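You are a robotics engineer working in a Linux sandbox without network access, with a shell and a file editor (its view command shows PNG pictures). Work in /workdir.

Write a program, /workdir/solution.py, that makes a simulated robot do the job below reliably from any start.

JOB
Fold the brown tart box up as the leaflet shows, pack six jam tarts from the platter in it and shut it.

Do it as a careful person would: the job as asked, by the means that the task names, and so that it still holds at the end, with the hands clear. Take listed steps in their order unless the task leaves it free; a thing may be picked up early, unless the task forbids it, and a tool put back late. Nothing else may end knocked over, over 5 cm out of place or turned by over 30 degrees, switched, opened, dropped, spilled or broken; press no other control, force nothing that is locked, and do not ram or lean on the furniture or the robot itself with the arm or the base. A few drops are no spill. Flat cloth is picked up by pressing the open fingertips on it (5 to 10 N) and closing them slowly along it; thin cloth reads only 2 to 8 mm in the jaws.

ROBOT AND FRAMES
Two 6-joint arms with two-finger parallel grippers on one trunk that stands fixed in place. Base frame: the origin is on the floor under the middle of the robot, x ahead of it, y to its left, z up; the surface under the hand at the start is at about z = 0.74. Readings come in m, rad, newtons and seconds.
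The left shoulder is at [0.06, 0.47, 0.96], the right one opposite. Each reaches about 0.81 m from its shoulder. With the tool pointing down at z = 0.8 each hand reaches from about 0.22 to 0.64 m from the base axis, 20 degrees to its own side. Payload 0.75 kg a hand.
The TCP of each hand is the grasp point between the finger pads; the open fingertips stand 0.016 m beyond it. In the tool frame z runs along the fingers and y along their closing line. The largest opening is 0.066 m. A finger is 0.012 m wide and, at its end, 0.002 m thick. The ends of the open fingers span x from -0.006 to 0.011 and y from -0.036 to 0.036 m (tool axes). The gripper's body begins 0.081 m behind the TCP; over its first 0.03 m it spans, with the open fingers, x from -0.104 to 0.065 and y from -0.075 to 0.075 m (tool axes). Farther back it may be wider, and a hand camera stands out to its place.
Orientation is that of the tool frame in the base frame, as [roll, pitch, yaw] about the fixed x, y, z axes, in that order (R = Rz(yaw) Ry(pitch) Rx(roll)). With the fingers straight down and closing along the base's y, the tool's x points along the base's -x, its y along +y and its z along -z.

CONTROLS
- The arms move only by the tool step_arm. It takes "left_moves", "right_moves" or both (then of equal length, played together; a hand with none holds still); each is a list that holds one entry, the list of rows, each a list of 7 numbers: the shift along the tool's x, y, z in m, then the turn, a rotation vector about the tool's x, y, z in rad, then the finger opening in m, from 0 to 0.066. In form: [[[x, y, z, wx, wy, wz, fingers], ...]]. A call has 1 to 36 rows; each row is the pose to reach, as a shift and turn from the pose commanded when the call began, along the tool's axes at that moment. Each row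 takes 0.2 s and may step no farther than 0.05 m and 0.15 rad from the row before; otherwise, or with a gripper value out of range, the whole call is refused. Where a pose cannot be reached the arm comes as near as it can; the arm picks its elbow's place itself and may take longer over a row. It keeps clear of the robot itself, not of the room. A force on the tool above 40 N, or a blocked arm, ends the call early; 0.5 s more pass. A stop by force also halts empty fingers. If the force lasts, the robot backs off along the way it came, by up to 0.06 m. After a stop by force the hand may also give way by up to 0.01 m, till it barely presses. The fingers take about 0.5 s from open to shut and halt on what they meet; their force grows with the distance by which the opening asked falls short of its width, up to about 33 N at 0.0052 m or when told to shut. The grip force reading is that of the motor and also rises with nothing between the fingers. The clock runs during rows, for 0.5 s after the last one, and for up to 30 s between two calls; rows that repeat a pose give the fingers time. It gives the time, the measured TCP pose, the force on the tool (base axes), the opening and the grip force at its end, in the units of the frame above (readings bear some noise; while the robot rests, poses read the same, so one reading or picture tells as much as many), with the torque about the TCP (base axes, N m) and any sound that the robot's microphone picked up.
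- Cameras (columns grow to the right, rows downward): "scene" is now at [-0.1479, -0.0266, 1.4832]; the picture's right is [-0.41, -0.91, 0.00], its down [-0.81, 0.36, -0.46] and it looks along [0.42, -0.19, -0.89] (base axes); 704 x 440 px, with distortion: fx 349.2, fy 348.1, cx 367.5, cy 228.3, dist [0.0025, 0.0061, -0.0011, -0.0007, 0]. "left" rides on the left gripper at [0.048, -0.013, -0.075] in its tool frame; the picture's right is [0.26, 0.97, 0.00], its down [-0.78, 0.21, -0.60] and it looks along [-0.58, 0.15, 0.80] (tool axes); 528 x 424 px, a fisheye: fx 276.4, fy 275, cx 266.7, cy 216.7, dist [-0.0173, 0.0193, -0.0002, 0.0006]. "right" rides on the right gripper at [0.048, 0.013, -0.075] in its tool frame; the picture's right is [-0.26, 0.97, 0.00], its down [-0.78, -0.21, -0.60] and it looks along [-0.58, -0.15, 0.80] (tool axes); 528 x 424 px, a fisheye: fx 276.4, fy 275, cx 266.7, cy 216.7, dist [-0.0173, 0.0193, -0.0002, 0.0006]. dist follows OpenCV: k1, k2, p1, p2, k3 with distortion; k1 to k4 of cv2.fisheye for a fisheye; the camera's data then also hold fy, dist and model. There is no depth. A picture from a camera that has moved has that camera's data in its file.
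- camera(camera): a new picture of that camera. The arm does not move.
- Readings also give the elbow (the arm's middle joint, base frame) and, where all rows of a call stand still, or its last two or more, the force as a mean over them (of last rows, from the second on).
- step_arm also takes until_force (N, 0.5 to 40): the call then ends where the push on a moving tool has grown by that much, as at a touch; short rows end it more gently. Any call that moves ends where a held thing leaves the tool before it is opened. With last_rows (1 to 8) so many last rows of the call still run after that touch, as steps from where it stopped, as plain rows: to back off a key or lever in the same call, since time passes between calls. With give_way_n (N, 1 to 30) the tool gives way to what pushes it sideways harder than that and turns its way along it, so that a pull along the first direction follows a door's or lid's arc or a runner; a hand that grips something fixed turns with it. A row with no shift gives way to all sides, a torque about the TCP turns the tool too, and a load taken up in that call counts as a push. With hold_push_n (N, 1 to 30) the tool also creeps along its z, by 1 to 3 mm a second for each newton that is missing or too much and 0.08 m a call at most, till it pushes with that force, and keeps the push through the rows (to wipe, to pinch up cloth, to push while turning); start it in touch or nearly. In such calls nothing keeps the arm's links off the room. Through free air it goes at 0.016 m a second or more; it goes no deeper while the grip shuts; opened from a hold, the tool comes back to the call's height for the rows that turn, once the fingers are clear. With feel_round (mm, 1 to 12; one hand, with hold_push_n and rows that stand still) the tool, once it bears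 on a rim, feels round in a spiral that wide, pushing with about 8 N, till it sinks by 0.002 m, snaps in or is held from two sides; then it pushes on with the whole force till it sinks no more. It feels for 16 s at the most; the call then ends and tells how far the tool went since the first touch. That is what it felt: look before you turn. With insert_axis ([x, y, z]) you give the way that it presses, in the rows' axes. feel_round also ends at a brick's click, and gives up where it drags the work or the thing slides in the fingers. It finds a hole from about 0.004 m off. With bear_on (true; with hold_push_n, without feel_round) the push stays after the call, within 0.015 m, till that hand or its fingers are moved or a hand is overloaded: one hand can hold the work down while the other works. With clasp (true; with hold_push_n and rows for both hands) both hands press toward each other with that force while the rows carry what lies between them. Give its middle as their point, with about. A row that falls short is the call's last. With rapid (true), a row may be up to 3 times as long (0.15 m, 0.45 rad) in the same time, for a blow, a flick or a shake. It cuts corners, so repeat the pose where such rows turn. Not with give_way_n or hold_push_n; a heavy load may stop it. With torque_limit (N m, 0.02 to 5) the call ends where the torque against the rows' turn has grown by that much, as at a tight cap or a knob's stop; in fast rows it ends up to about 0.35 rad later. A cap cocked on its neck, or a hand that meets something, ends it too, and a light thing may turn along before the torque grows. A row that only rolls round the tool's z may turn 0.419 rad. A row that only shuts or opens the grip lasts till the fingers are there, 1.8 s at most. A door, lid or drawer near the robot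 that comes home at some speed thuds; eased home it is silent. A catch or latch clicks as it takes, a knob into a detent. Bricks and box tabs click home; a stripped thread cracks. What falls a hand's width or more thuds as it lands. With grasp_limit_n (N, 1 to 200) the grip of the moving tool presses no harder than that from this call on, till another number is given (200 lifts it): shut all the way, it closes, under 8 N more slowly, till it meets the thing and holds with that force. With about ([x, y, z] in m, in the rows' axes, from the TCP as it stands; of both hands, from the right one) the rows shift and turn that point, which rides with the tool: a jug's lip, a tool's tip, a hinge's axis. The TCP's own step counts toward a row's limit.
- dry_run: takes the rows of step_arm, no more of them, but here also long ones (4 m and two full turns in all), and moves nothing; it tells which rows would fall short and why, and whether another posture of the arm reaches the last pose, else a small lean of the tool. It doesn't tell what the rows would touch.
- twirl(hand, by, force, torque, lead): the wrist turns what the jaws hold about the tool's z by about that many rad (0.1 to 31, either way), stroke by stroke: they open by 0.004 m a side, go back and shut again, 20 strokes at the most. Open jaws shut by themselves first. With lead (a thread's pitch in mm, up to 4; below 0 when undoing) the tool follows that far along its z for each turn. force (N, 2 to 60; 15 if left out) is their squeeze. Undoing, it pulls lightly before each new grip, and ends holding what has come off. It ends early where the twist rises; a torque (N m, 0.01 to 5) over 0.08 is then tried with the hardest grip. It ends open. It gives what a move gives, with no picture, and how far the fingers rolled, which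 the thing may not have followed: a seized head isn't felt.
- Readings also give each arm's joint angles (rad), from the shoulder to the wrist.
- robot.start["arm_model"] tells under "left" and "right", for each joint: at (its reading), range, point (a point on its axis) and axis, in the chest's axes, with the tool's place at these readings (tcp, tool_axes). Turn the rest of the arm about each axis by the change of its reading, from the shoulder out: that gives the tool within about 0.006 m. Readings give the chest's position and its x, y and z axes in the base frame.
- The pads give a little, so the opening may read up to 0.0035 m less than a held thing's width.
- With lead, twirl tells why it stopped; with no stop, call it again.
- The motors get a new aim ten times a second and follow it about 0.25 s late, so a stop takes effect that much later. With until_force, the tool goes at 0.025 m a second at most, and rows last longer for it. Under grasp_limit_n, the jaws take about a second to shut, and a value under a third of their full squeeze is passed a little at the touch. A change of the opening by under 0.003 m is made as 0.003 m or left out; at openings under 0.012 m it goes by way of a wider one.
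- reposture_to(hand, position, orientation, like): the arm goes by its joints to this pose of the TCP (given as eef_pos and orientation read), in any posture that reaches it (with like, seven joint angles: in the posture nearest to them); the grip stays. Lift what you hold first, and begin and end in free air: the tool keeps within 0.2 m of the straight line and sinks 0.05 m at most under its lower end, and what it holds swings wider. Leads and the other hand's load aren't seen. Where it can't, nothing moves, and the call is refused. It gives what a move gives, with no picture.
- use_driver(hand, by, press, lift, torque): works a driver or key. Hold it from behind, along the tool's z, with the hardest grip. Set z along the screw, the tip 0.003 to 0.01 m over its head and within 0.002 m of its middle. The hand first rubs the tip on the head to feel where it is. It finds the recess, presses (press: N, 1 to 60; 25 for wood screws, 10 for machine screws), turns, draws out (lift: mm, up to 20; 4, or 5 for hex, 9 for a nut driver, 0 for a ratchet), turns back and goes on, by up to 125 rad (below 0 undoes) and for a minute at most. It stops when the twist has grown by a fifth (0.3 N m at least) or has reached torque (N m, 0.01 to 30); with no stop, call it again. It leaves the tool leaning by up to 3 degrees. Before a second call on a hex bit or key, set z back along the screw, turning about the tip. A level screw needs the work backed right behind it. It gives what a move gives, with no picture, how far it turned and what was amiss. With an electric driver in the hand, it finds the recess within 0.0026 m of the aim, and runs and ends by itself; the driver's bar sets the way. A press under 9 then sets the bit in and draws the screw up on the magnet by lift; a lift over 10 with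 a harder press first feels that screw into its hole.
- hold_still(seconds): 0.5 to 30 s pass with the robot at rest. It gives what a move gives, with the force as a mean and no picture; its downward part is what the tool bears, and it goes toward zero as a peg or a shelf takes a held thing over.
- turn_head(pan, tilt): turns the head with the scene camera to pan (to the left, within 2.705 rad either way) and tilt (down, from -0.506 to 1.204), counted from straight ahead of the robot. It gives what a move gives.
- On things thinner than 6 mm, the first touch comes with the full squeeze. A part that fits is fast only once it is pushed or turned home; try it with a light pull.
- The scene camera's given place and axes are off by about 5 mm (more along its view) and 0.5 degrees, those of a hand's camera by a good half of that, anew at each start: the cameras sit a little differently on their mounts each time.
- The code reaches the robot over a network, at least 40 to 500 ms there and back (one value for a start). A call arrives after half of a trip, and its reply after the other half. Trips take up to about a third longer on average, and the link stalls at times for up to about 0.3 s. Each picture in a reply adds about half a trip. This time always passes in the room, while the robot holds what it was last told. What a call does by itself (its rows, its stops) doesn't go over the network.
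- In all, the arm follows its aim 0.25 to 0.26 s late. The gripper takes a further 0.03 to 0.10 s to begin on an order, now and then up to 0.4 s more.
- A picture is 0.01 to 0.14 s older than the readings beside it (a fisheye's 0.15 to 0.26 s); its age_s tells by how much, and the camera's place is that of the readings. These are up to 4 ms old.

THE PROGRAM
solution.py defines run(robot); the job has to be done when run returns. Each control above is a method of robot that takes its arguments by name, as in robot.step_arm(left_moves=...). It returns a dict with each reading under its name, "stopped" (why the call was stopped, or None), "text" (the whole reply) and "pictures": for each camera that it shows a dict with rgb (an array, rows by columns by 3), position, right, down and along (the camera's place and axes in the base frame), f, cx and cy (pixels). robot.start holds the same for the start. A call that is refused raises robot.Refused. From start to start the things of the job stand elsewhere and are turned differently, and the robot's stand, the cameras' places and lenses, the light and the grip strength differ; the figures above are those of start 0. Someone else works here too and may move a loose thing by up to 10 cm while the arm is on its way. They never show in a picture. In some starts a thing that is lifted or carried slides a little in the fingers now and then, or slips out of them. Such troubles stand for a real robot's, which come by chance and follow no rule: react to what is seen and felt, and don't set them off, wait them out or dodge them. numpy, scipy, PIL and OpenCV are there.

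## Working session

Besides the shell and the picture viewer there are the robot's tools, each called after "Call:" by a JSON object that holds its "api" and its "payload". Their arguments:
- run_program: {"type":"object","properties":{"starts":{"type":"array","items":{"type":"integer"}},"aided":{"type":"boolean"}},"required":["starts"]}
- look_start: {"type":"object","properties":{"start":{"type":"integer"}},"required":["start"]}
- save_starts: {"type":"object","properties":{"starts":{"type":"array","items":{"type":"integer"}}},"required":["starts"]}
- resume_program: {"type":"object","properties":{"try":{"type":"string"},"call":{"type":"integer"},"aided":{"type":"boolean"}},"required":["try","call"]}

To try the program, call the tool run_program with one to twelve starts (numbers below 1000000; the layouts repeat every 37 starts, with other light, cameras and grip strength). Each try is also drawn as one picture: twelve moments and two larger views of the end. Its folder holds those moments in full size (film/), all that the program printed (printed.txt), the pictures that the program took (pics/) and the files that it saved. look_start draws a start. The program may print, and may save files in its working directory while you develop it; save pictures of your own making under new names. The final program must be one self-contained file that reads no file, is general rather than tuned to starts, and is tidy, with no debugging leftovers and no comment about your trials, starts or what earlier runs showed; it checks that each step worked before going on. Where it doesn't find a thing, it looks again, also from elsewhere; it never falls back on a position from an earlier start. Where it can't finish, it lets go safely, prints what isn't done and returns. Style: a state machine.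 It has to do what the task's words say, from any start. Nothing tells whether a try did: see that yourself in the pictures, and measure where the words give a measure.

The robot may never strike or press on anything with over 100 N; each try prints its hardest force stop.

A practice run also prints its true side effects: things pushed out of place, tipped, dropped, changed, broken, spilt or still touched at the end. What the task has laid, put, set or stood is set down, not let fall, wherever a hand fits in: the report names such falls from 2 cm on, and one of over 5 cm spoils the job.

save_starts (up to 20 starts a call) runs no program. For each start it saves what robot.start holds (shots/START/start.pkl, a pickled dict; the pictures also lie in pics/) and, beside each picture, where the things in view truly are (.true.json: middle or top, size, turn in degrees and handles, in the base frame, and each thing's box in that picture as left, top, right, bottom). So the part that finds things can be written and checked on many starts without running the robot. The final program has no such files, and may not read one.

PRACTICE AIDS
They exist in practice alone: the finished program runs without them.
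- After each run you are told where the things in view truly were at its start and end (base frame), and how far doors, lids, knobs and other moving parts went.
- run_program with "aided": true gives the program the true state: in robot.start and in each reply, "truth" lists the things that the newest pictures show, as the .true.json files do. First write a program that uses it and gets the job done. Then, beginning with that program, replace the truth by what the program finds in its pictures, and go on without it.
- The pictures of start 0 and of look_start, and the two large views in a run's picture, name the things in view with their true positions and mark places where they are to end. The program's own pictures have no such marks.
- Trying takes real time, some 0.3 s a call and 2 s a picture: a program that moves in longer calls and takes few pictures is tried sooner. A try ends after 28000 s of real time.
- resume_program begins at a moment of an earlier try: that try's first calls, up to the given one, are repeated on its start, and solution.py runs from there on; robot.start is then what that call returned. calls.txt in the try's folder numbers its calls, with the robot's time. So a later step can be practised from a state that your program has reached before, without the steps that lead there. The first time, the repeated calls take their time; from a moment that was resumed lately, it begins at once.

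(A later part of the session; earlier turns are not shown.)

```bash
cd /workdir; cat src/j_*.py src/k_*.py
```

```text
# ---------------------------------------------------------------- putting the box where the hands reach it

def apart(a, b):
    """How far two places of the box are from each other, a turn counted at the distance of its corners."""
    return np.linalg.norm((np.asarray(a) - b) * [1, 1, 0.2], axis=-1)


def standing_sides(scene):
    return [s for s in SIDES if scene.angles[SIDES[s] + " side"] > 55]


class Stage:
    """Pieces of work that share a place of the box, and the place where the arms do them best, if there is one."""

    def __init__(self, reaches, place=None, leeway=1.0):
        self.reaches, self.leeway = reaches, leeway
        self.place = place and np.array([place[0], place[1], place[2] * DEG])

    def choose(self, scene, reaches, thorough=False):
        """The nearest place to the best one that the box can be brought to and that suits some work."""
        start, things, obstacles, reaches = scene.estimate.place, scene.things, scene.obstacles, list(reaches)
        best = start.copy() if self.place is None else self.place.copy()
        flat = box_points(panel_poses(BASE, scene.angles)) - BASE[0]

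        def room(place):
            outline = table_frame(place)[0] + flat @ rot_z(place[2]).T
            on_bench = (outline.min(0)[:2] > scene.bench_from).all()
            return min(thing.distance(outline).min() for thing in things) if on_bench else -1

        on_the_way = min(room(start), 0.008) - 0.002
        for spare, grid in ((0.012, 0.015), (0.004, 0.015), (0.002, 0.006))[:2 + thorough]:
            turns = np.arange(-0.72, 0.72, 6 * grid) if standing_sides(scene) else [start[2] - best[2]]
            shifts = np.arange(-0.15, 0.151, grid), np.arange(-0.15, 0.151, 0.015)
            places = best + list(itertools.product(*shifts, turns))
            places = places[np.argsort(apart(places, best))]
            for place in places[apart(places, best) < apart(places[0], best) + 0.15]:
                if room(place) < 0.003 + 1.25 * spare:
                    continue
                failed = next((r for r in reaches if not r.posture(table_frame(place), obstacles, spare=spare)), None)
                if failed:
                    reaches.sort(key=lambda reach: reach is not failed)
                elif all(room(start + (place - start) * t) > on_the_way for t in (0.2, 0.4, 0.6, 0.8)):
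                    return place
        return None

    def make_room(self, scene, *needed):
        """Sees to it that the box stands where the next piece of work, and if it can be the whole stage, can be done."""
        def suits(reaches, spare=0.0):
            return all(reach.posture(scene.frame, scene.obstacles, spare=spare) for reach in reaches)

        whole, needed = self.reaches + list(needed), needed or self.reaches
        if scene.stage is not self:
            scene.stage, target = self, self.choose(scene, whole)
            if target is None and standing_sides(scene) and not scene.platter_pushed:
                push_platter(scene)
                target = self.choose(scene, whole)
            if target is not None and (apart(scene.estimate.place, target) > self.leeway or not suits(whole, 0.004)):
                move_box(scene, target)
        for _ in range(3):
            if suits(needed):
                return
            target = self.choose(scene, whole)
            target = self.choose(scene, needed, thorough=True) if target is None else target
            if target is None:
                break
            move_box(scene, target)
        if not suits(needed):
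            raise Trouble("there is no room to work on the box")


def move_box(scene, target):
    """Slides the box to a place with the right hand: by a side wall if it can, else under the fingertips."""
    def slide(hold):
        shift = scene.in_box_frame(table_frame(target)[0])
        turn = wrap(target[2] - scene.estimate.place[2]) / DEG if walls else 0
        count = int(max(np.linalg.norm(shift) / 15, abs(turn) / 3.5)) + 2
        return [hold.swung(np.zeros(3), EZ, turn * t).moved(shift * t) for t in np.linspace(0, 1, count)]

    def reach(hold):
        first, *_, last = slide(hold)
        return Reach("right", [first.drawn_back(60), first, last, last.drawn_back(60)])

    scene.park("left")
    walls = [side_hold(s, min(scene.angles[SIDES[s] + " side"] + bent, 92), y, lean, 20).opened(26 + bent)
             for bent in (0, 10, 20) for s in standing_sides(scene)
             for y, lean in ((-10, 0), (-30, -18), (10, 18), (-45, -35), (45, 0))]
    floor = [Hold((0, y, 3.5), -EZ, closing, 60) for y in (0, -50) for closing in (EX, EY)]
    hold = next((hold for holds in (walls, floor) for spare in (0.01, 0.002) for hold in holds
                 if reach(hold).posture(scene.frame, scene.obstacles, spare=spare)), None)
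    if hold is None:
        raise Trouble("the box can't be reached to move it")
    work = Work(scene, reach(hold))
    work.approach(hold.drawn_back(60))
    cargo = [scene.in_box_frame(spot) * MM for spot in scene.tarts if scene.holds(spot)]
    scene.tarts = [spot for spot in scene.tarts if not scene.holds(spot)]
    if hold in walls:
        way = slide(hold.but(width=3, grip=0))
        work.arrive(hold)
        work.take_card(way[0])
        scene.estimate.put_box(target, 6 * MM)
        work.carry(way)
        work.let_go(hold.width, 60)
    else:
        way = slide(hold)
        push = 7 * unit(way[-1].middle - way[0].middle) - 24 * EZ
        work.arrive(hold.drawn_back(5))
        scene.estimate.put_box(target, 10 * MM)
        work.do([hold.but(push=12 * -EZ)] + [hold.but(push=push) for hold in way[:1] + way + way[-1:]], rest=0)
        work.lift_off(100)
    scene.look("right")
    scene.tarts += [scene.frame[0] + scene.frame[1] @ spot for spot in cargo]


def push_platter(scene, distance=42):
    """Makes room by pushing the platter a little to the left, with shut fingers and in line with its middle."""
    scene.park(*HANDS)
    scene.see_things(scene.rig.picture("scene"))
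    platter = scene.platter
    edge = (platter.centre - BASE[0] - min(platter.half[:2] / (abs(platter.axes[1, :2]) + 1e-6)) * EY) / MM + 5 * EZ
    toward = unit((shoulder("right") - platter.centre) * (1, 1, 0))
    blocks = [SHOULDER_PLATE] + [scene.leaflet] * bool(scene.leaflet)
    blocks += [block for block in box_blocks(scene.estimate.poses()) if block.centre[2] > TABLE_Z + 4 * MM]
    for lean in (10, 20, 30):
        first, last = (Hold(edge + (shift - 4) * EY, -sind(lean) * toward - cosd(lean) * EZ, EY, 0)
                       for shift in (-14, distance))
        reach = Reach("right", [first.moved(70 * EZ), first, last, last.moved((0, -10, 70))])
        if reach.posture(BASE, blocks, spare=0.003):
            work = Work(scene, reach, BASE, blocks)
            work.approach(reach.holds[0], look=False)
            work.arrive(first.moved(4 * EZ))
            scene.platter_pushed = True
            work.do([first, last], step=0.006)
            work.do([last.moved(-10 * EY), reach.holds[-1]])
            platter.centre = platter.centre + distance * MM * EY
            scene.tarts = [spot + distance * MM * EY for spot in scene.tarts]
            scene.park("right")
            scene.see_things(scene.rig.picture("scene"))
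            scene.look(spread=10 * MM)
            return


# ---------------------------------------------------------------- learning the arms' errors

# Views of the box: the hand camera's place, what it looks at, and its turn.
VIEWS = {"right": (((-100, 80, 200), (0, 60, 0), 35), ((80, 0, 170), (0, 40, 0), -35),
                   ((-50, -250, 200), (0, -200, 0), 75), ((0, -190, 130), (0, -90, 0), 0)),
         "left": (((0, 280, 240), (0, 80, 0), 0), ((-60, 220, 200), (0, 100, 0), 40),
                  ((-70, 270, 170), (0, 100, 0), -30), ((-110, 210, 130), (-20, 110, 0), 90))}


def view_hold(hand, eye, target, turn):
    """The hold from which a hand's camera has a target just beyond the fingertips."""
    sight = tool_axes(np.array([-0.2, 0.15 * SIDE[hand], 0.9]), EY)
    axes = tool_axes(np.subtract(target, eye), rot_z(turn * DEG) @ EY) @ sight.T
    return Hold(eye + axes @ (-44, 13 * SIDE[hand], 91), axes[:, 2], axes[:, 1], 66)


def calibrate(scene, hand, views):
    """Looks at the box from several postures, which tells how the arm and its camera are off."""
    used = 0
    for view in views:
        reach = Reach(hand, [view_hold(hand, *view)], ways=(1,))
        if not reach.posture(scene.frame, scene.obstacles, gap=0.025):
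            continue
        Work(scene, reach).approach(reach.holds[0], look=False)
        pictures = [scene.rig.picture("scene"), scene.rig.picture(hand)]
        scene.estimate.fit_fingers(pictures[1], scene.rig.arms[hand].width)
        fit = Fit(scene.estimate, pictures)
        if fit.agreement()[1] > 0.7:
            used += 1
        else:
            fit.undo()
            scene.look()
    return used
# ---------------------------------------------------------------- the side walls and their ears

def ear_name(s, end):
    return f"{SIDES[s]} {'front' if end > 0 else 'back'} ear"


def pinch_seam(s, end, kind):
    """Where a flat flap is pinched up: an ear, the side wall by that ear's edge, or by its own edge."""
    ear, inset = (56.1, 5.5) if end > 0 else (51.4, 8)
    return {"ear": (Seam(s * 114, end * EAR_Y, end * EY, ear), inset),
            "lever": (Seam(s * SIDE_X, end * 106, s * EX, 41.6), 12),
            "wall": (Seam(s * SIDE_X, end * 70, s * EX, 43.5), 12)}[kind]


def pinch_reach(s, end, kind):
    seam, inset = pinch_seam(s, end, kind)
    return Reach("right", [seam.hold(-inset, z, lean, min(66, seam.length + inset + 5))
                           for z, lean in ((70, 0), (3.5, -3), (3.5, 20), (3.5, 40))])


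def pinch_up(scene, s, end, kind):
    """One fingertip pins the card inside a crease; the other pad takes the flap's edge and rolls it up."""
    (seam, inset), fold = pinch_seam(s, end, kind), ear_name(s, end) if kind == "ear" else SIDES[s] + " side"
    squeeze, most = (5 if kind == "ear" else 10), (40 if kind == "wall" else 38)

    def pinned(lean, width, grip=None, push=PIN, z=3.5):
        return seam.hold(-inset, z, lean, min(66, width), grip=grip, push=push)

    work = Work(scene, pinch_reach(s, end, kind))
    work.approach(pinned(0, seam.length + inset + 5, push=0, z=70))
    angle = scene.angles[fold]
    span = inset + seam.length * cosd(angle) + 1.5 * sind(angle)
    lean = -1.8 / (span + 5) / DEG
    work.arrive(pinned(lean, span + 5, push=0, z=7))
    scene.estimate.expect(ear_name(s, end), scene.angles[ear_name(s, end)], 5)
    scene.estimate.expect(fold, angle + 13, 9)
    work.do([pinned(lean, span + 5, push=0, z=4)] + [pinned(lean, span + 5)] * 3
            + [pinned(lean, span, span - 8)] * 6, squeeze, rest=0)
    held = work.width
    kept = work.do([pinned(a, held - max(a, 0) * 0.08, held - 11) for a in steps(lean, 24, 3.5)], squeeze, rest=0)
    held, lean = work.width, 24
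    if kept:
        kept = work.do([pinned(a, held - (a - 24) * 0.15, held - 12) for a in steps(24, most, 4)], 5)
        held, lean = work.width, most
    if kept:
        inset = (seam.origin - work.fingertip(-1)) @ seam.out
        work.do([pinned(a, held, held - 9, 0.7 * PIN) for a in steps(most, most - 20, 6)], 5, rest=0)
        lean = most - 20
    work.do([pinned(lean, held + 3, push=PIN / 2), pinned(lean, held + 6, push=0, z=6),
             pinned(lean, held + 12, push=0, z=15), pinned(lean, held + 12, push=0, z=65)], 5, rest=2)
    scene.look("right", 6 * MM)


def wall_seam(s, end):
    return Seam(s * SIDE_X, end * EAR_Y, s * EX, 43.5)


def crease_reach(s, end):
    seam = wall_seam(s, end)
    return Reach("right", [seam.hold(-3, 70, 0, 52), seam.hold(-3, 5, 0, 52), seam.on_flap(115, 20),
                           seam.on_flap(137, 15)])


def crease_side(scene, s, end, most=137):
    """Clamps a raised side wall across its ear's hinge and folds it far over, so that it stays up."""
    seam, fold = wall_seam(s, end), SIDES[s] + " side"
    work = Work(scene, crease_reach(s, end))
    work.approach(seam.hold(-3, 70, 0, 52))
    angle = scene.angles[fold]
    wide, radius = seam.length * cosd(angle) + 14, max(seam.length * (1 - sind(angle)), 14)
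    work.arrive(seam.hold(-3, 5.5, 0, wide))
    scene.estimate.expect(fold, angle + 10, 12)
    scene.estimate.expect(ear_name(s, end), 10, 8)
    work.do([seam.hold(-3 + 1.5 * t, 5.5 + (radius - 5.5) * t * t, 0, wide + (3 - wide) * t,
                       grip=max(0, wide - (3 + wide) * t)) for t in steps(0, 1, 1 / 8)], rest=2)
    if 0.8 < work.width < 7:
        radius = work.fingertip()[2] - 8.5
        scene.estimate.expect(fold, 72, 6)
        work.do([seam.on_flap(a, radius) for a in [*steps(90, most - 6, 5), most - 6, *steps(most - 6, most, 2)]])
        work.do([seam.on_flap(a, radius + 5) for a in steps(most, 82, 6.5)], rest=0)
    work.let_go(26, 60)
    scene.look("right", 8 * MM)


# The sweeping fingertip's way round a corner, inward of the side wall and beyond its end, and the hand's lean.
SWEEP = ((-24, 7, 4), (-17, 16, 4), (-9, 23, 4), (0, 27, 4), (9, 27, 4), (17, 23, 5), (24, 16, 5), (29, 8, 6),
         (32, 0, 7), (34, -7, 8), (35, -13, 9), (35, -18, 10), (34, -22, 11))
SWEEP_BACK = ((33, -10, 9), (31, 4, 7), (29, 18, 6), (27, 30, 5))


def corner_hold(s, end, inward, beyond, lean, z=3.5, push=PIN):
    """One fingertip pins the floor near a corner; the other stands as from a pair of compasses."""
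    span = np.array([-s * (inward - 30), end * (beyond + 30), 0.0])
    seam = Seam(s * (SIDE_X - 30), end * (EAR_Y - 30), unit(span))
    return seam.hold(0, z, lean, min(66, np.linalg.norm(span)), push=push)


def sweep_reach(s, end):
    return Reach("right", [corner_hold(s, end, *SWEEP[0], z=80)] + [corner_hold(s, end, *key) for key in SWEEP[::3]])


def sweep_ear(scene, s, end):
    """Sweeps an ear round its hinge into the box."""
    work = Work(scene, sweep_reach(s, end))
    work.approach(corner_hold(s, end, *SWEEP[0], z=80, push=0))
    work.arrive(corner_hold(s, end, *SWEEP[0], z=8, push=0))
    scene.estimate.expect(ear_name(s, end), 62, 12)
    scene.estimate.expect(SIDES[s] + " side", scene.angles[SIDES[s] + " side"], 3)
    work.do([corner_hold(s, end, *SWEEP[0], z=4, push=0)]
            + [corner_hold(s, end, *key) for key in SWEEP[:1] + SWEEP + SWEEP[-1:] * 3 + SWEEP_BACK], rest=0)
    work.do([corner_hold(s, end, *SWEEP_BACK[-1], z=z, push=push) for z, push in ((3.5, PIN / 2), (6, 0), (80, 0))],
            rest=2)
    scene.look("right", 5 * MM)


def pin_reach(lean, bearing):
    """The left fingertips on the flat front wall, leaning toward their shoulder."""
    way = np.r_[heading(bearing), 0]
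    pin = Hold((0, 125, 3.5), -(cosd(lean) * EZ + sind(lean) * way), cross(way, EZ), 10, push=PIN)
    return Reach("left", [pin.drawn_back(80), pin])


PIN_FRONT = Choice(pin_reach, list(itertools.product((18, 26, 34, 42), (120, 100, 140))))


def hold_box_down(scene, reach):
    """Has the left hand press on the box, and keep pressing while the right one works."""
    if scene.steady and scene.steady[1] == scene.rig.stops and scene.steady[0].arm.force[2] > 8:
        return
    scene.let_box_go()
    if clearance("left", [scene.rig.arms["left"].true_joints], OPEN, [TABLE], scene.other_arm("left"))[0] < 0.05 \
            or not reach.posture(scene.frame, scene.obstacles, scene.other_arm("left"), gap=0.03):
        scene.park("right")
    work, hold = Work(scene, reach), reach.holds[-1]
    work.approach(reach.holds[0])
    work.arrive(hold.moved(7 * EZ).but(push=0))
    work.do([hold.moved(2 * EZ).but(push=0), hold.but(push=hold.push / 2), hold, hold])
    scene.steady = (work, scene.rig.stops)
    if abs(work.fingertip()[2] - hold.middle[2]) > 6:
        raise Trouble("the left hand doesn't bear on the box")


def vee_hold(s, ear, extra=0):
    """The fingers astride a back corner, one on the side wall and one on the ear."""
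    side, name = SIDES[s] + " side", ear_name(s, -1)
    poses = panel_poses((np.zeros(3), np.eye(3)), {side: 88, name: ear})
    a, b, apex = (poses[panel][1] / MM + poses[panel][0] @ (s * (SIDE_X + 26), y - EAR_Y, -1.5)
                  for panel, y in ((side, 34), (name, -34), (side, 0)))
    up = poses[side][0] @ (s * EX)
    across = cross(up, unit(b - a))
    return Hold((a + b) / 2 + 10 * across * np.sign(across @ (apex - a)), -up, b - a,
                min(66, np.linalg.norm(b - a) + extra))


def vee_entry(s, side, ear):
    return vee_hold(s, ear, 6).moved((s * (43.5 * cosd(side) + 7), -8, 0))


def squeeze_reach(s):
    first = vee_entry(s, 71, 63)
    return Reach("right", [first.drawn_back(55), first] + [vee_hold(s, ear) for ear in (66, 120, 165)])


def squeeze_ear(scene, s, most):
    """Squeezes a back ear against its side wall, so that it stays square and the back wall can pass it."""
    side, name = SIDES[s] + " side", ear_name(s, -1)
    work = Work(scene, squeeze_reach(s))
    work.approach(vee_entry(s, scene.angles[side], scene.angles[name]).drawn_back(55))
    ear = scene.angles[name]
    first = vee_entry(s, scene.angles[side], ear)
    work.arrive(first)
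    scene.estimate.expect(name, 87, 8)
    scene.estimate.expect(side, scene.angles[side], 4)
    work.do([first.moved(-s * 10 * EX)] + [vee_hold(s, a, -2) for a in steps(ear, 115, 5)]
            + [vee_hold(s, a, np.interp(a, (140, most), (-2, 0))) for a in steps(115, most, 5)], rest=2)
    work.do([vee_hold(s, a) for a in steps(most, 85, 8)] + [first, first.drawn_back(55)], rest=2)
    scene.look("right", 3 * MM)


def side_reaches(s, end):
    return [pinch_reach(s, end, kind) for kind in ("ear", "lever", "wall")] + [crease_reach(s, end)]


EAR_REACHES = [PIN_FRONT] + [squeeze_reach(s) for s in SIDES] + [sweep_reach(s, end) for s in SIDES for end in (1, -1)]

# ---------------------------------------------------------------- breaking the long creases

def tipped_forward(s, lean, angle):
    """The box tipped by a side wall.  It slides forward meanwhile, as the table's drag helps to turn it."""
    hold = side_hold(s, 76, 82, lean, 17, push=np.interp(angle, (0, 35, 55), (0, 4, 15)))
    return hold.swung((0, FRONT_Y, 1.5), -EX, angle)


def front_crease_reach(s, lean):
    first = tipped_forward(s, lean, 0).opened(28)
    return Reach("right", [first.drawn_back(50), first] + [tipped_forward(s, lean, a).moved(8 * EY) for a in (31, 62)])


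FRONT_CREASE = Choice(front_crease_reach, ((-1, -14), (-1, -9), (-1, -20), (1, -25), (1, -35), (1, -45)))


def break_front_crease(scene, most=62):
    """Tips the box over its front crease by a side wall, so that the front wall stands off the table."""
    (s, lean), reach = FRONT_CREASE.pick(scene)
    work, side = Work(scene, reach), SIDES[s] + " side"
    work.approach(reach.holds[0])
    work.arrive(reach.holds[1])
    work.take_card(tipped_forward(s, lean, 0))
    scene.estimate.expect("front", 22, 9)
    scene.estimate.expect(side, scene.angles[side], 3)
    work.carry([tipped_forward(s, lean, a).moved(min(a / 4, 10) * EY) for a in steps(0, most, 5)]
               + [tipped_forward(s, lean, a).moved(10 * EY) for a in [most, most, *steps(most, 0, 6)]], rest=0)
    work.let_go(28, 50)
    scene.look("right", 10 * MM)


def curl_holds(front, most=118, out=20):
    """From astride the raised front flap: clamping its inner wall, and folding that over with its crease on the table."""
    seam, slant = Seam(-30, FRONT_Y, EY), front + out
    crease, down, up = seam.point(0, 1.5) + 49.8 * seam.toward(front), seam.point(49.8, 1.5), seam.point(46, 14)
    wide, radius = 37.3 * cosd(slant) + 5 * sind(slant) + 9, 39.3 - 37.3 * sind(slant)
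    along, closing = -seam.toward(90 - out), seam.toward(-out)
    start = crease + 4 * seam.toward(front) + 3.5 * seam.toward(front + 90)
    end = crease - radius * along - 1.5 * closing
    clamp = [Hold(start + (end - start) * t * t, along, closing, wide + (3 - wide) * t, -1,
                  grip=max(0, wide - (3 + wide) * t)) for t in np.linspace(0, 1, 8)]
    fold = ([seam.on_flap(90 - out + (10 + out) * t, radius, crease + (down - crease) * t, push=12 * t)
             for t in steps(0, 1, 1 / 6)]
            + [seam.on_flap(a, radius, down, push=12) for a in [100, 100, *steps(100, most, 5), most, most]])
    back = [seam.on_flap(most + (105 - most) * t, radius, down + (up - down) * t * t) for t in steps(0, 1, 1 / 6)]
    return clamp, fold, back


def curl_reach():
    clamp, fold, _ = curl_holds(24)
    return Reach("right", [clamp[0].drawn_back(50), clamp[0], fold[3], fold[-1]])


def curl_inner_wall(scene):
    work = Work(scene, curl_reach())
    work.approach(curl_holds(scene.angles["front"])[0][0].drawn_back(50))
    clamp, fold, back = curl_holds(scene.angles["front"])
    work.arrive(clamp[0])
    for name, angle, spread in (("front", 15, 5), ("top", 1, 2), ("inner", 50, 14)):
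        scene.estimate.expect(name, angle, spread)
    work.do(clamp[1:], rest=2)
    if 0.8 < work.width < 7:
        work.do(fold + back, rest=0)
    work.let_go(22, 65)
    scene.look("right", 8 * MM)


def tipped_back(ear, angle, side=80):
    hold = on_panel("near front ear", {"near side": side, "near front ear": ear}, (-SIDE_X - 18, EAR_Y + 30, 0),
                    (cosd(12), -sind(12), 0), push=np.interp(angle, (68, 82), (0, 16)))
    return hold.swung((0, BACK_Y, 1.5), EX, angle).moved(np.interp(angle, (0, 15, 65, 80), (0, 2, 2, 0)) * EZ)


def back_crease_reach():
    first = tipped_back(63, 0, 71).opened(24)
    return Reach("right", [first.drawn_back(70), first, tipped_back(63, 46), tipped_back(63, 92)])


def break_back_crease(scene, most=92):
    """Tips the tray up over its back crease by a front ear, so that the lid stands off the table."""
    def first():
        return tipped_back(scene.angles["near front ear"], 0, scene.angles["near side"])

    work = Work(scene, back_crease_reach())
    work.approach(first().opened(24).drawn_back(70))
    ear = scene.angles["near front ear"]
    work.do([first().opened(24)], rest=0)
    work.take_card(first())
    for fold, angle, spread in (("back", 24, 9), ("lid", -1, 4), ("near front ear", ear, 4),
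                                ("near side", scene.angles["near side"], 4)):
        scene.estimate.expect(fold, angle, spread)
    work.carry([tipped_back(ear, a) for a in [*steps(0, most, 5), most, most, *steps(most, 0, 6)]])
    work.let_go()
    scene.look("right", 8 * MM)
```

```bash
cd /workdir; cat src/l_*.py src/m_*.py
```

```text
# ---------------------------------------------------------------- the double front wall

# The left hand rolls the curled flap up and over with one fingertip, pushes the near side wall in with the other,
# and then turns about the first until it stands astride the wall.  A row holds the front, top and inner folds,
# the fingertip's radius on the inner wall and its x, the hand's lean outward and sideways, its twist, the opening,
# the push on the inner wall and the push across the box.
ROLL = np.array([(15, 1, 57, 20, -66, 37, 10, 2, 66, 0, 0),
                 (19, 3, 75, 20, -66, 33, 16, 6, 66, 2, 0),
                 (32, 5, 84, 20, -66, 26, 26, 13, 66, 3.5, 0),
                 (60, 6, 87, 20, -65, 16, 34, 18, 66, 4, 0),
                 (61, 6, 87, 20, -62, 16, 36, 18, 42, 4, 1.2),
                 (90, 6, 88, 20, -62, 16, 34, 18, 42, 5, 1.2),
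                 (90, 9, 105, 22, -62, 17, 28, 20, 41, 7, 1.2),
                 (90, 9, 107, 23, -62, 18, 24, 15, 62, 7, 0),
                 (90, 9, 107, 23, -62, 22, 18, -30, 66, 7, 0),
                 (90, 9, 107, 23, -62, 26, 14, -90, 66, 7, 0),
                 (90, 9, 110, 23, -62, 27, 14, -90, 34, 7, 0)])
# Then it closes on the wall: the top and inner folds, the radius, the leans, the outer pad's gap and the push.
TUCK = np.array([(9, 110, 25, 27, 14, 4, 7), (15, 130, 26, 22, 15, 1, 8), (30, 135, 26, 13, 18, 0, 8),
                 (57, 123, 26, 5, 21, 1, 7), (57, 123, 22, 4, 21, 1, 10)])


def on_inner_wall(front, top, inner, radius):
    """The y and z of a point on the inner wall's outer face."""
    total = front + top + inner
    return ((FRONT_Y, 1.5) + 43 * heading(front) + 6.8 * heading(front + top) + radius * heading(total)
            + 1.5 * heading(total - 90))


def roll_hold(front, top, inner, radius, x, out, side, twist, width, push, across, lead=0):
    total = front + top + inner
    along, closing = -unit([-np.tan(side * DEG), np.tan(out * DEG), 1]), rot_z(twist * DEG) @ EX
    normal = np.r_[0, heading(total - 90)]
    tip = np.r_[x, on_inner_wall(front, top, inner, radius)]
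    tip += (lead + 5 * abs(tool_axes(along, closing)[:, 0] @ normal)) * normal
    return Hold(tip, along, closing, width, 1, push=np.r_[across, push * heading(min(total + 78, 262))])


def tuck_hold(top, inner, radius, out, side, gap, push):
    (y, z), (along, closing) = on_inner_wall(90, top, inner, radius), leaning(out, side)
    return Hold((-62, y, z), along, -closing, (FRONT_Y + 1.5 + gap - y) / cosd(out), 1, push=-push * EZ)


def astride(width, x=-50, z=9, gap=0, out=7, side=23, **options):
    """The left fingers astride the front wall, with the outer pad's end at a gap from it."""
    along, closing = leaning(out, side)
    return Hold((x, FRONT_Y + 1.5 + gap, z), along, -closing, width, -1, **options)


def ridge_hold(z, push=0):
    """Both right fingertips side by side on the front wall's top."""
    return Hold((48, FRONT_Y - 4.7, z), -unit([np.tan(6 * DEG), np.tan(2 * DEG), 1]), rot_z(122 * DEG) @ EY, 12,
                push=push)


def far_side_reach(y, lean):
    first = side_hold(1, 78, y, lean, 13).opened(26)
    return Reach("right", [first.drawn_back(55), first, side_hold(1, 91, y, lean, 13)])


FAR_SIDE = Choice(far_side_reach, ((-35, -18), (-55, -25), (-60, -35)))


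def front_reaches():
    """The right hand on the far side wall, the left one on the front flap, the right one on the ridge."""
    first = roll_hold(*ROLL[0], lead=12)
    return [FAR_SIDE,
            Reach("left", [first.drawn_back(55), first] + [roll_hold(*row) for row in ROLL[2:]]
                  + [tuck_hold(*TUCK[-1]), astride(38, gap=6), astride(30, gap=6).drawn_back(70)]),
            Reach("right", [ridge_hold(100), ridge_hold(45)])]


def through(rows, hold, count=5):
    return [hold(*row) for a, b in zip(rows, rows[1:]) for row in [*blend(a, b, count), b]]


def roll_rows(angles):
    """The rows of the roll, begun from the folds as they stand."""
    rows = ROLL.copy()
    rows[0, :3] = [angles[fold] for fold in ("front", "top", "inner")]
    rows[1:, :3] = np.maximum(rows[1:, :3], rows[0, :3] + (2, 0, 8))
    for lean in (5, 6, 7):
        rows[:3, lean] = np.interp(rows[:3, :3].sum(1), ROLL[:4, :3].sum(1), ROLL[:4, lean])
    return rows


def roll_front_wall(scene):
    """Raises the front wall over the ears and folds its inner wall down; returns the left hand, which clamps both."""
    grip, reach = FAR_SIDE.pick(scene)

    def far_side_hold(angle):
        return side_hold(1, angle, *grip, 13, push=36)

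    scene.park("left")
    right, side = Work(scene, reach), max(scene.angles["far side"] + 4, 75)
    right.approach(far_side_hold(side).opened(26).drawn_back(55))
    right.arrive(far_side_hold(side).opened(26))
    right.take_card(far_side_hold(side))
    right.do([far_side_hold(side)] * 2, rest=2)

    left = Work(scene, front_reaches()[1])
    left.approach(roll_hold(*roll_rows(scene.angles)[0], lead=12).drawn_back(55))
    rows = roll_rows(scene.angles)
    left.arrive(roll_hold(*rows[0], lead=12))
    for fold, angle in (("front", 50), ("top", 15), ("inner", 75)):
        scene.estimate.expect(fold, angle, 15)
    left.do(through(rows[:4], roll_hold, 4))
    right.frame = left.frame
    right.do([far_side_hold(a) for a in steps(side, 91, 5)])
    left.do(through(rows[3:7], roll_hold, 4))
    left.do(through(rows[6:], roll_hold))
    left.do(through(TUCK[:4], tuck_hold), 12)
    last = tuck_hold(*TUCK[-1])
    left.do([last.but(grip=19)] * 2 + [last.but(grip=0)] * 5)
    for _ in range(5):
        if left.width > 10.5:
            left.do([last.but(grip=0)] * 5)
    if not 7 < left.width < 17:
        raise Trouble("the inner wall didn't fold down against the front wall")
    right.do([far_side_hold(90)], rest=0)
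    right.let_go(26, 55)
    for fold, angle, spread in (("front", 90, 1), ("top", 55, 3), ("inner", 123, 3), ("far side", 88, 2),
                                ("near side", 87, 2), ("far front ear", 90, 1), ("near front ear", 90, 1)):
        scene.estimate.expect(fold, angle, spread)
    return left


class RidgePress:
    """The right hand pressing on the front wall's narrow top, steered so that it stays there."""

    def __init__(self, scene):
        self.work, self.offset = Work(scene, front_reaches()[2]), np.zeros(3)
        self.work.approach(ridge_hold(100), look=False)

    def land(self):
        self.work.look(5 * MM)
        self.work.arrive(ridge_hold(57))
        self.offset[:] = 0
        self.press(12, 22, 30)

    def press(self, *pushes):
        for push in pushes:
            hold = ridge_hold(47.5, push)
            self.work.do([hold.moved(self.offset)] * 2)
            tip = self.work.fingertip()
            if tip[2] < 42:
                self.work.do([hold.but(push=0).moved(-8 * EY), ridge_hold(100)], rest=2)
                raise Slip("the right hand slid off the front wall")
            self.offset[:2] = np.clip(self.offset[:2] - 0.8 * (tip - hold.middle)[:2], -5, 5)

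    def lift(self):
        self.work.do([ridge_hold(47.5, 16).moved(self.offset), ridge_hold(52), ridge_hold(100)], rest=2)


def latch_front_wall(scene, left):
    """Works the tabs down into their slots; True once they have clicked home.

    While the right hand presses, each squeeze of the left brings the tabs over the slots and each easing lets
    them sink."""
    ridge, firm = RidgePress(scene), astride(9.8, out=3, grip=0)
    scene.rig.heard = ""
    for landing in range(3):
        try:
            ridge.land()
            left.frame = scene.frame
            if landing == 0:
                width = left.width + 6
                left.do([astride(width, -62, 24, out=4, side=21)] * 3)
                left.do([astride(width, -56, 16, 1, 3, push=-5 * EZ), astride(width, gap=1, out=3, push=-5 * EZ)], rest=2)
            for pushes in ((37, 44), (44,), (48,), (52,), (52,)):
                if "click" not in scene.rig.heard:
                    left.do([firm] * 6)
                    ridge.press(*pushes)
                    left.do([astride(12, out=3)] * 4)
            if "click" in scene.rig.heard:
                left.do([astride(30, gap=8)] * 3)
                ridge.press(48, 54)
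                ridge.lift()
                left.do([astride(30, gap=8).drawn_back(70)], rest=2)
                return True
            left.do([firm] * 6)
            ridge.lift()
        except Slip:
            left.do([left.last.but(grip=0)] * 4)
    return False
# ---------------------------------------------------------------- the lid's wings and flap

RAISED = {"back": 25, "lid": -2}        # about how the lid stands once its crease is broken


def brace_reach(lean=26):
    """The left fingertips, wide apart, on the front wall's top."""
    hold = Hold((-20, 100.5 - 5.15 * cosd(lean), 46 + 5.15 * sind(lean)), (0, -sind(lean), -cosd(lean)), EX, 64, push=PIN)
    return Reach("left", [hold.drawn_back(70), hold], ways=(-1,))


def held_fold(panel, point, along, angles, stages):
    """Holds that grip a panel as it stands and carry it through stages of the folds."""
    holds = [on_panel(panel, angles, point, along)]
    for stage in stages:
        total = sum(abs(stage[fold] - angles.get(fold, 0)) for fold in stage)
        for t in [*steps(0, 1, 6 / max(total, 6)), 1]:
            part = {fold: (1 - t) * angles.get(fold, 0) + t * stage[fold] for fold in stage}
            holds.append(on_panel(panel, {**angles, **part}, point, along))
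        angles = {**angles, **stage}
    return holds


def wing_twist(s):
    """Folding a wing in the air, from its end, far enough for it to be hemmed."""
    wing = SIDES[s] + " wing"
    return lambda angles: held_fold(wing, (s * (WING_X + 26), -310, 0), (-sind(10), cosd(10), 0), angles,
                                    [{"back": 45, wing: 10}, {wing: 114}, {wing: 57, "back": angles["back"]}])


def flap_fold(angles):
    """Folding the flap only so far that it will still press on the front wall and keep the lid shut."""
    return held_fold("flap", (20, -355, 0), EY, angles,
                     [{"flap": 40}, {"back": 10, "flap": 75}, {"flap": 102}, {"flap": 56, "back": 14}])


def lid_lift(angles):
    """Raising the lid by its far wing, so that it stands off the table."""
    return held_fold("far wing", (WING_X + 20, -255, 0), (-cosd(50), sind(50), 0), angles, [{"back": 88}, {"back": 24}])


def held_reach(holds):
    first = holds[0].opened(28)
    return Reach("right", [first.drawn_back(50), first] + holds[4::5])


def fold_by_grip(scene, holds_for, results):
    """Grips a panel of the lid, carries it through its holds and lets go; `results` are the folds to expect."""
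    work = Work(scene, held_reach(holds_for(scene.angles)))
    work.approach(holds_for(scene.angles)[0].opened(28).drawn_back(50))
    holds = holds_for(scene.angles)
    work.arrive(holds[0].opened(28))
    work.take_card(holds[0])
    for fold, (angle, spread) in results.items():
        scene.estimate.expect(fold, angle, spread)
    work.carry(holds[1:])
    work.let_go(28, 55)
    scene.look("right", 3 * MM)


def hem_hold(s, angle, push=PIN, z=3.5, extra=0):
    """One fingertip pins the lid, the other presses the wing over."""
    skew = -20 * (s > 0)
    tip, edge = (radius * heading(angle) + 1.5 * heading(angle - 90) + (40, -1.5) for radius in (25, 35.5))
    lean = min(np.arctan2(tip[1], tip[0]) / DEG, np.interp(angle, (70, 120), (4, 36)))
    width = (edge if angle < 90 + lean else tip) @ heading(lean)
    hold = Seam(s * WING_X, -255, s * EX).hold(-40, z + 5 * abs(sind(skew)), lean, min(66, width + extra), push=push)
    return hold.swung(hold.middle, hold.axes[:, 1], skew)


def hem_reach(s):
    return Reach("right", [hem_hold(s, 57, 0, 110, 9), hem_hold(s, 57, extra=9), hem_hold(s, 120), hem_hold(s, 174)])


def hem_wing(scene, s, most):
    """Presses a wing nearly flat onto the lid, so that it stays square and finds its way into the tray."""
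    wing = SIDES[s] + " wing"
    work = Work(scene, hem_reach(s))
    work.approach(hem_hold(s, scene.angles[wing], 0, 110, 9))
    angle = min(scene.angles[wing], 85)
    work.do([hem_hold(s, angle, 0, 8, 9)], step=0.012)
    scene.estimate.expect("back", 1, 4)
    scene.estimate.expect("lid", 0, 2)
    work.do([hem_hold(s, angle, 0, 4, 9)] + [hem_hold(s, angle, extra=9)] * 2
            + [hem_hold(s, a) for a in steps(angle, most, 4)], rest=2)
    scene.estimate.expect(wing, 90, 9)
    work.do([hem_hold(s, a) for a in steps(most, 85, 7)]
            + [hem_hold(s, 85, push, z, 9) for push, z in ((PIN / 2, 3.5), (0, 6), (0, 100))], rest=2)
    scene.look("right", 3 * MM)


LID_REACHES = ([brace_reach(), held_reach(flap_fold(RAISED)), held_reach(lid_lift({"far wing": 92}))]
               + [reach for s in SIDES for reach in (held_reach(wing_twist(s)(RAISED)), hem_reach(s))])

# ---------------------------------------------------------------- shutting the lid
# `swing` is the lid's whole turn from flat: 90 when upright and 180 when shut.

CLEAR_OF_FLAP = 40      # how far the left hand leans out for the flap to pass it


def lid_frame(swing, bent=0):
    """The lid's hinge, the way along the lid and its outer face's normal; the back wall rises first."""
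    back = min(swing - bent, 90)
    return (np.array([0, BACK_Y - 43.4 * cosd(back), 1.5 + 43.4 * sind(back)]),
            np.array([0, -cosd(swing), sind(swing)]), np.array([0, -sind(swing), -cosd(swing)]))


def behind_lid(swing, gap=0, bent=0):
    """The right fingertips pushing the lid from behind; its own hinge may be bent already."""
    (hinge, along, normal), dip = lid_frame(swing, bent), np.interp(swing, (20, 180), (38, 85))
    radius, x = np.interp(swing, (110, 150), (168, 130)), np.interp(swing, (90, 150), (0, 40))
    fingers = unit([-np.tan(10 * DEG), cosd(dip), -sind(dip)])
    gap += (1.5 + (193.5 - radius) * np.tan(np.clip(dip + 22 - swing, 0, 50) * DEG)
            + 5 * abs(tool_axes(fingers, EX)[:, 0] @ normal))
    return Hold(hinge + radius * along + x * EX + gap * normal, fingers, EX, 24)


def over_flap(swing, radius, gap=0, push=0, width=40):
    """One left fingertip on the lid, the other in front of the flap at a radius from the lid's hinge."""
    (hinge, along, normal), (fingers, closing) = lid_frame(swing), leaning(20, 12)
    tip = hinge + (radius - width * closing @ along) * along + (2.5 + gap) * normal - 35 * EX
    return Hold(tip, fingers, closing, width, -1, push=push)


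def backstop(gap):
    return Hold((-30, BACK_Y - 6.2 - gap, 32), (0, sind(25), -cosd(25)), EX, 60)


def shut_reaches(first=12, bent=0):
    """The right hand behind the lid, the left one over the flap, the right one behind the back wall."""
    behind = [behind_lid(a, 0, bent) for a in np.linspace(first, 158, 5)]
    return [Reach("right", [behind[0].drawn_back(50)] + behind),
            Reach("left", [over_flap(158, 224, 8).moved((0, 15, 25)), over_flap(165, 222), over_flap(172, 178),
                           over_flap(180, 214)]),
            Reach("right", [backstop(15).drawn_back(60), backstop(0)])]


def swing_lid_over(scene):
    """The right hand swings the lid over, the left one takes it, the right one backs the box; returns both."""
    estimate, bent = scene.estimate, max(0, scene.angles["lid"])
    first = max(12, scene.angles["back"] + bent - 8)
    reaches = shut_reaches(first, bent)
    right = Work(scene, reaches[0])
    right.approach(reaches[0].holds[0])
    right.arrive(reaches[0].holds[1])
    estimate.expect("back", 90, 1.5 + bent / 10)
    estimate.expect("lid", 68, 5)
    estimate.expect("flap", scene.angles["flap"], 6)
    right.do([behind_lid(a, 0, bent) for a in steps(first, 146, 5)])
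    scene.let_box_go()
    right.do([behind_lid(a) for a in steps(146, 158, 4)])
    left = Work(scene, reaches[1])
    left.approach(reaches[1].holds[0])
    if scene.angles["back"] + scene.angles["lid"] < 148:
        raise Trouble("the lid didn't come over")
    left.arrive(over_flap(158, 224, 8))
    left.do([over_flap(a, 222) for a in (158, 162, 165)])
    right.do([behind_lid(158, 15), behind_lid(158).moved((0, -40, 50))])
    estimate.expect("lid", 76, 3)
    right = Work(scene, reaches[2])
    right.approach(reaches[2].holds[0], look=False)
    right.arrive(backstop(8))
    right.do([backstop(0)])
    return left, right


def tuck_flap(left):
    """Bends the flap in and lowers it behind the front wall; True once it is in."""
    offset = np.zeros(3)
    for radius in (188, 185, 182, 179):
        for r in (radius + 12, radius + 3, radius, radius)[2 * (radius < 188):]:
            hold = over_flap(165, r)
            left.do([hold.moved(offset)], step=0.005)
            offset += 0.9 * (hold.middle - left.fingertip()) * (1, 1, 0)
        left.do([over_flap(a, radius).moved(offset) for a in steps(165, 172.5, 1.1)])
        if left.fingertip()[2] < left.last.middle[2] + 6:
            return True
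        left.do([over_flap(165, radius).moved(offset)], step=0.01)
    return False


def press_lid_home(left, swing=172.5):
    left.do([over_flap(swing, 214)], step=0.008)
    left.do([over_flap(a, 214) for a in steps(swing, 180, 2)] + [over_flap(180, 214, push=20)] * 2, rest=2)
    left.do([over_flap(180, 214, 3), over_flap(180, 214, 3).moved((0, 30, 80))], rest=2)


def on_lid(z, push=0):
    """The left fingertips on the lid's front end."""
    return Hold((-35, 70, z), (sind(12), -sind(20), -cosd(20)), EX, 50, push=push)


def lid_press_reach():
    return Reach("left", [on_lid(150).moved(50 * EY), on_lid(85), on_lid(44)])


def press_lid_again(work):
    work.do([on_lid(85), on_lid(46)] + [on_lid(44, 20)] * 2 + [on_lid(48), on_lid(110)], rest=2, step=0.012)
```

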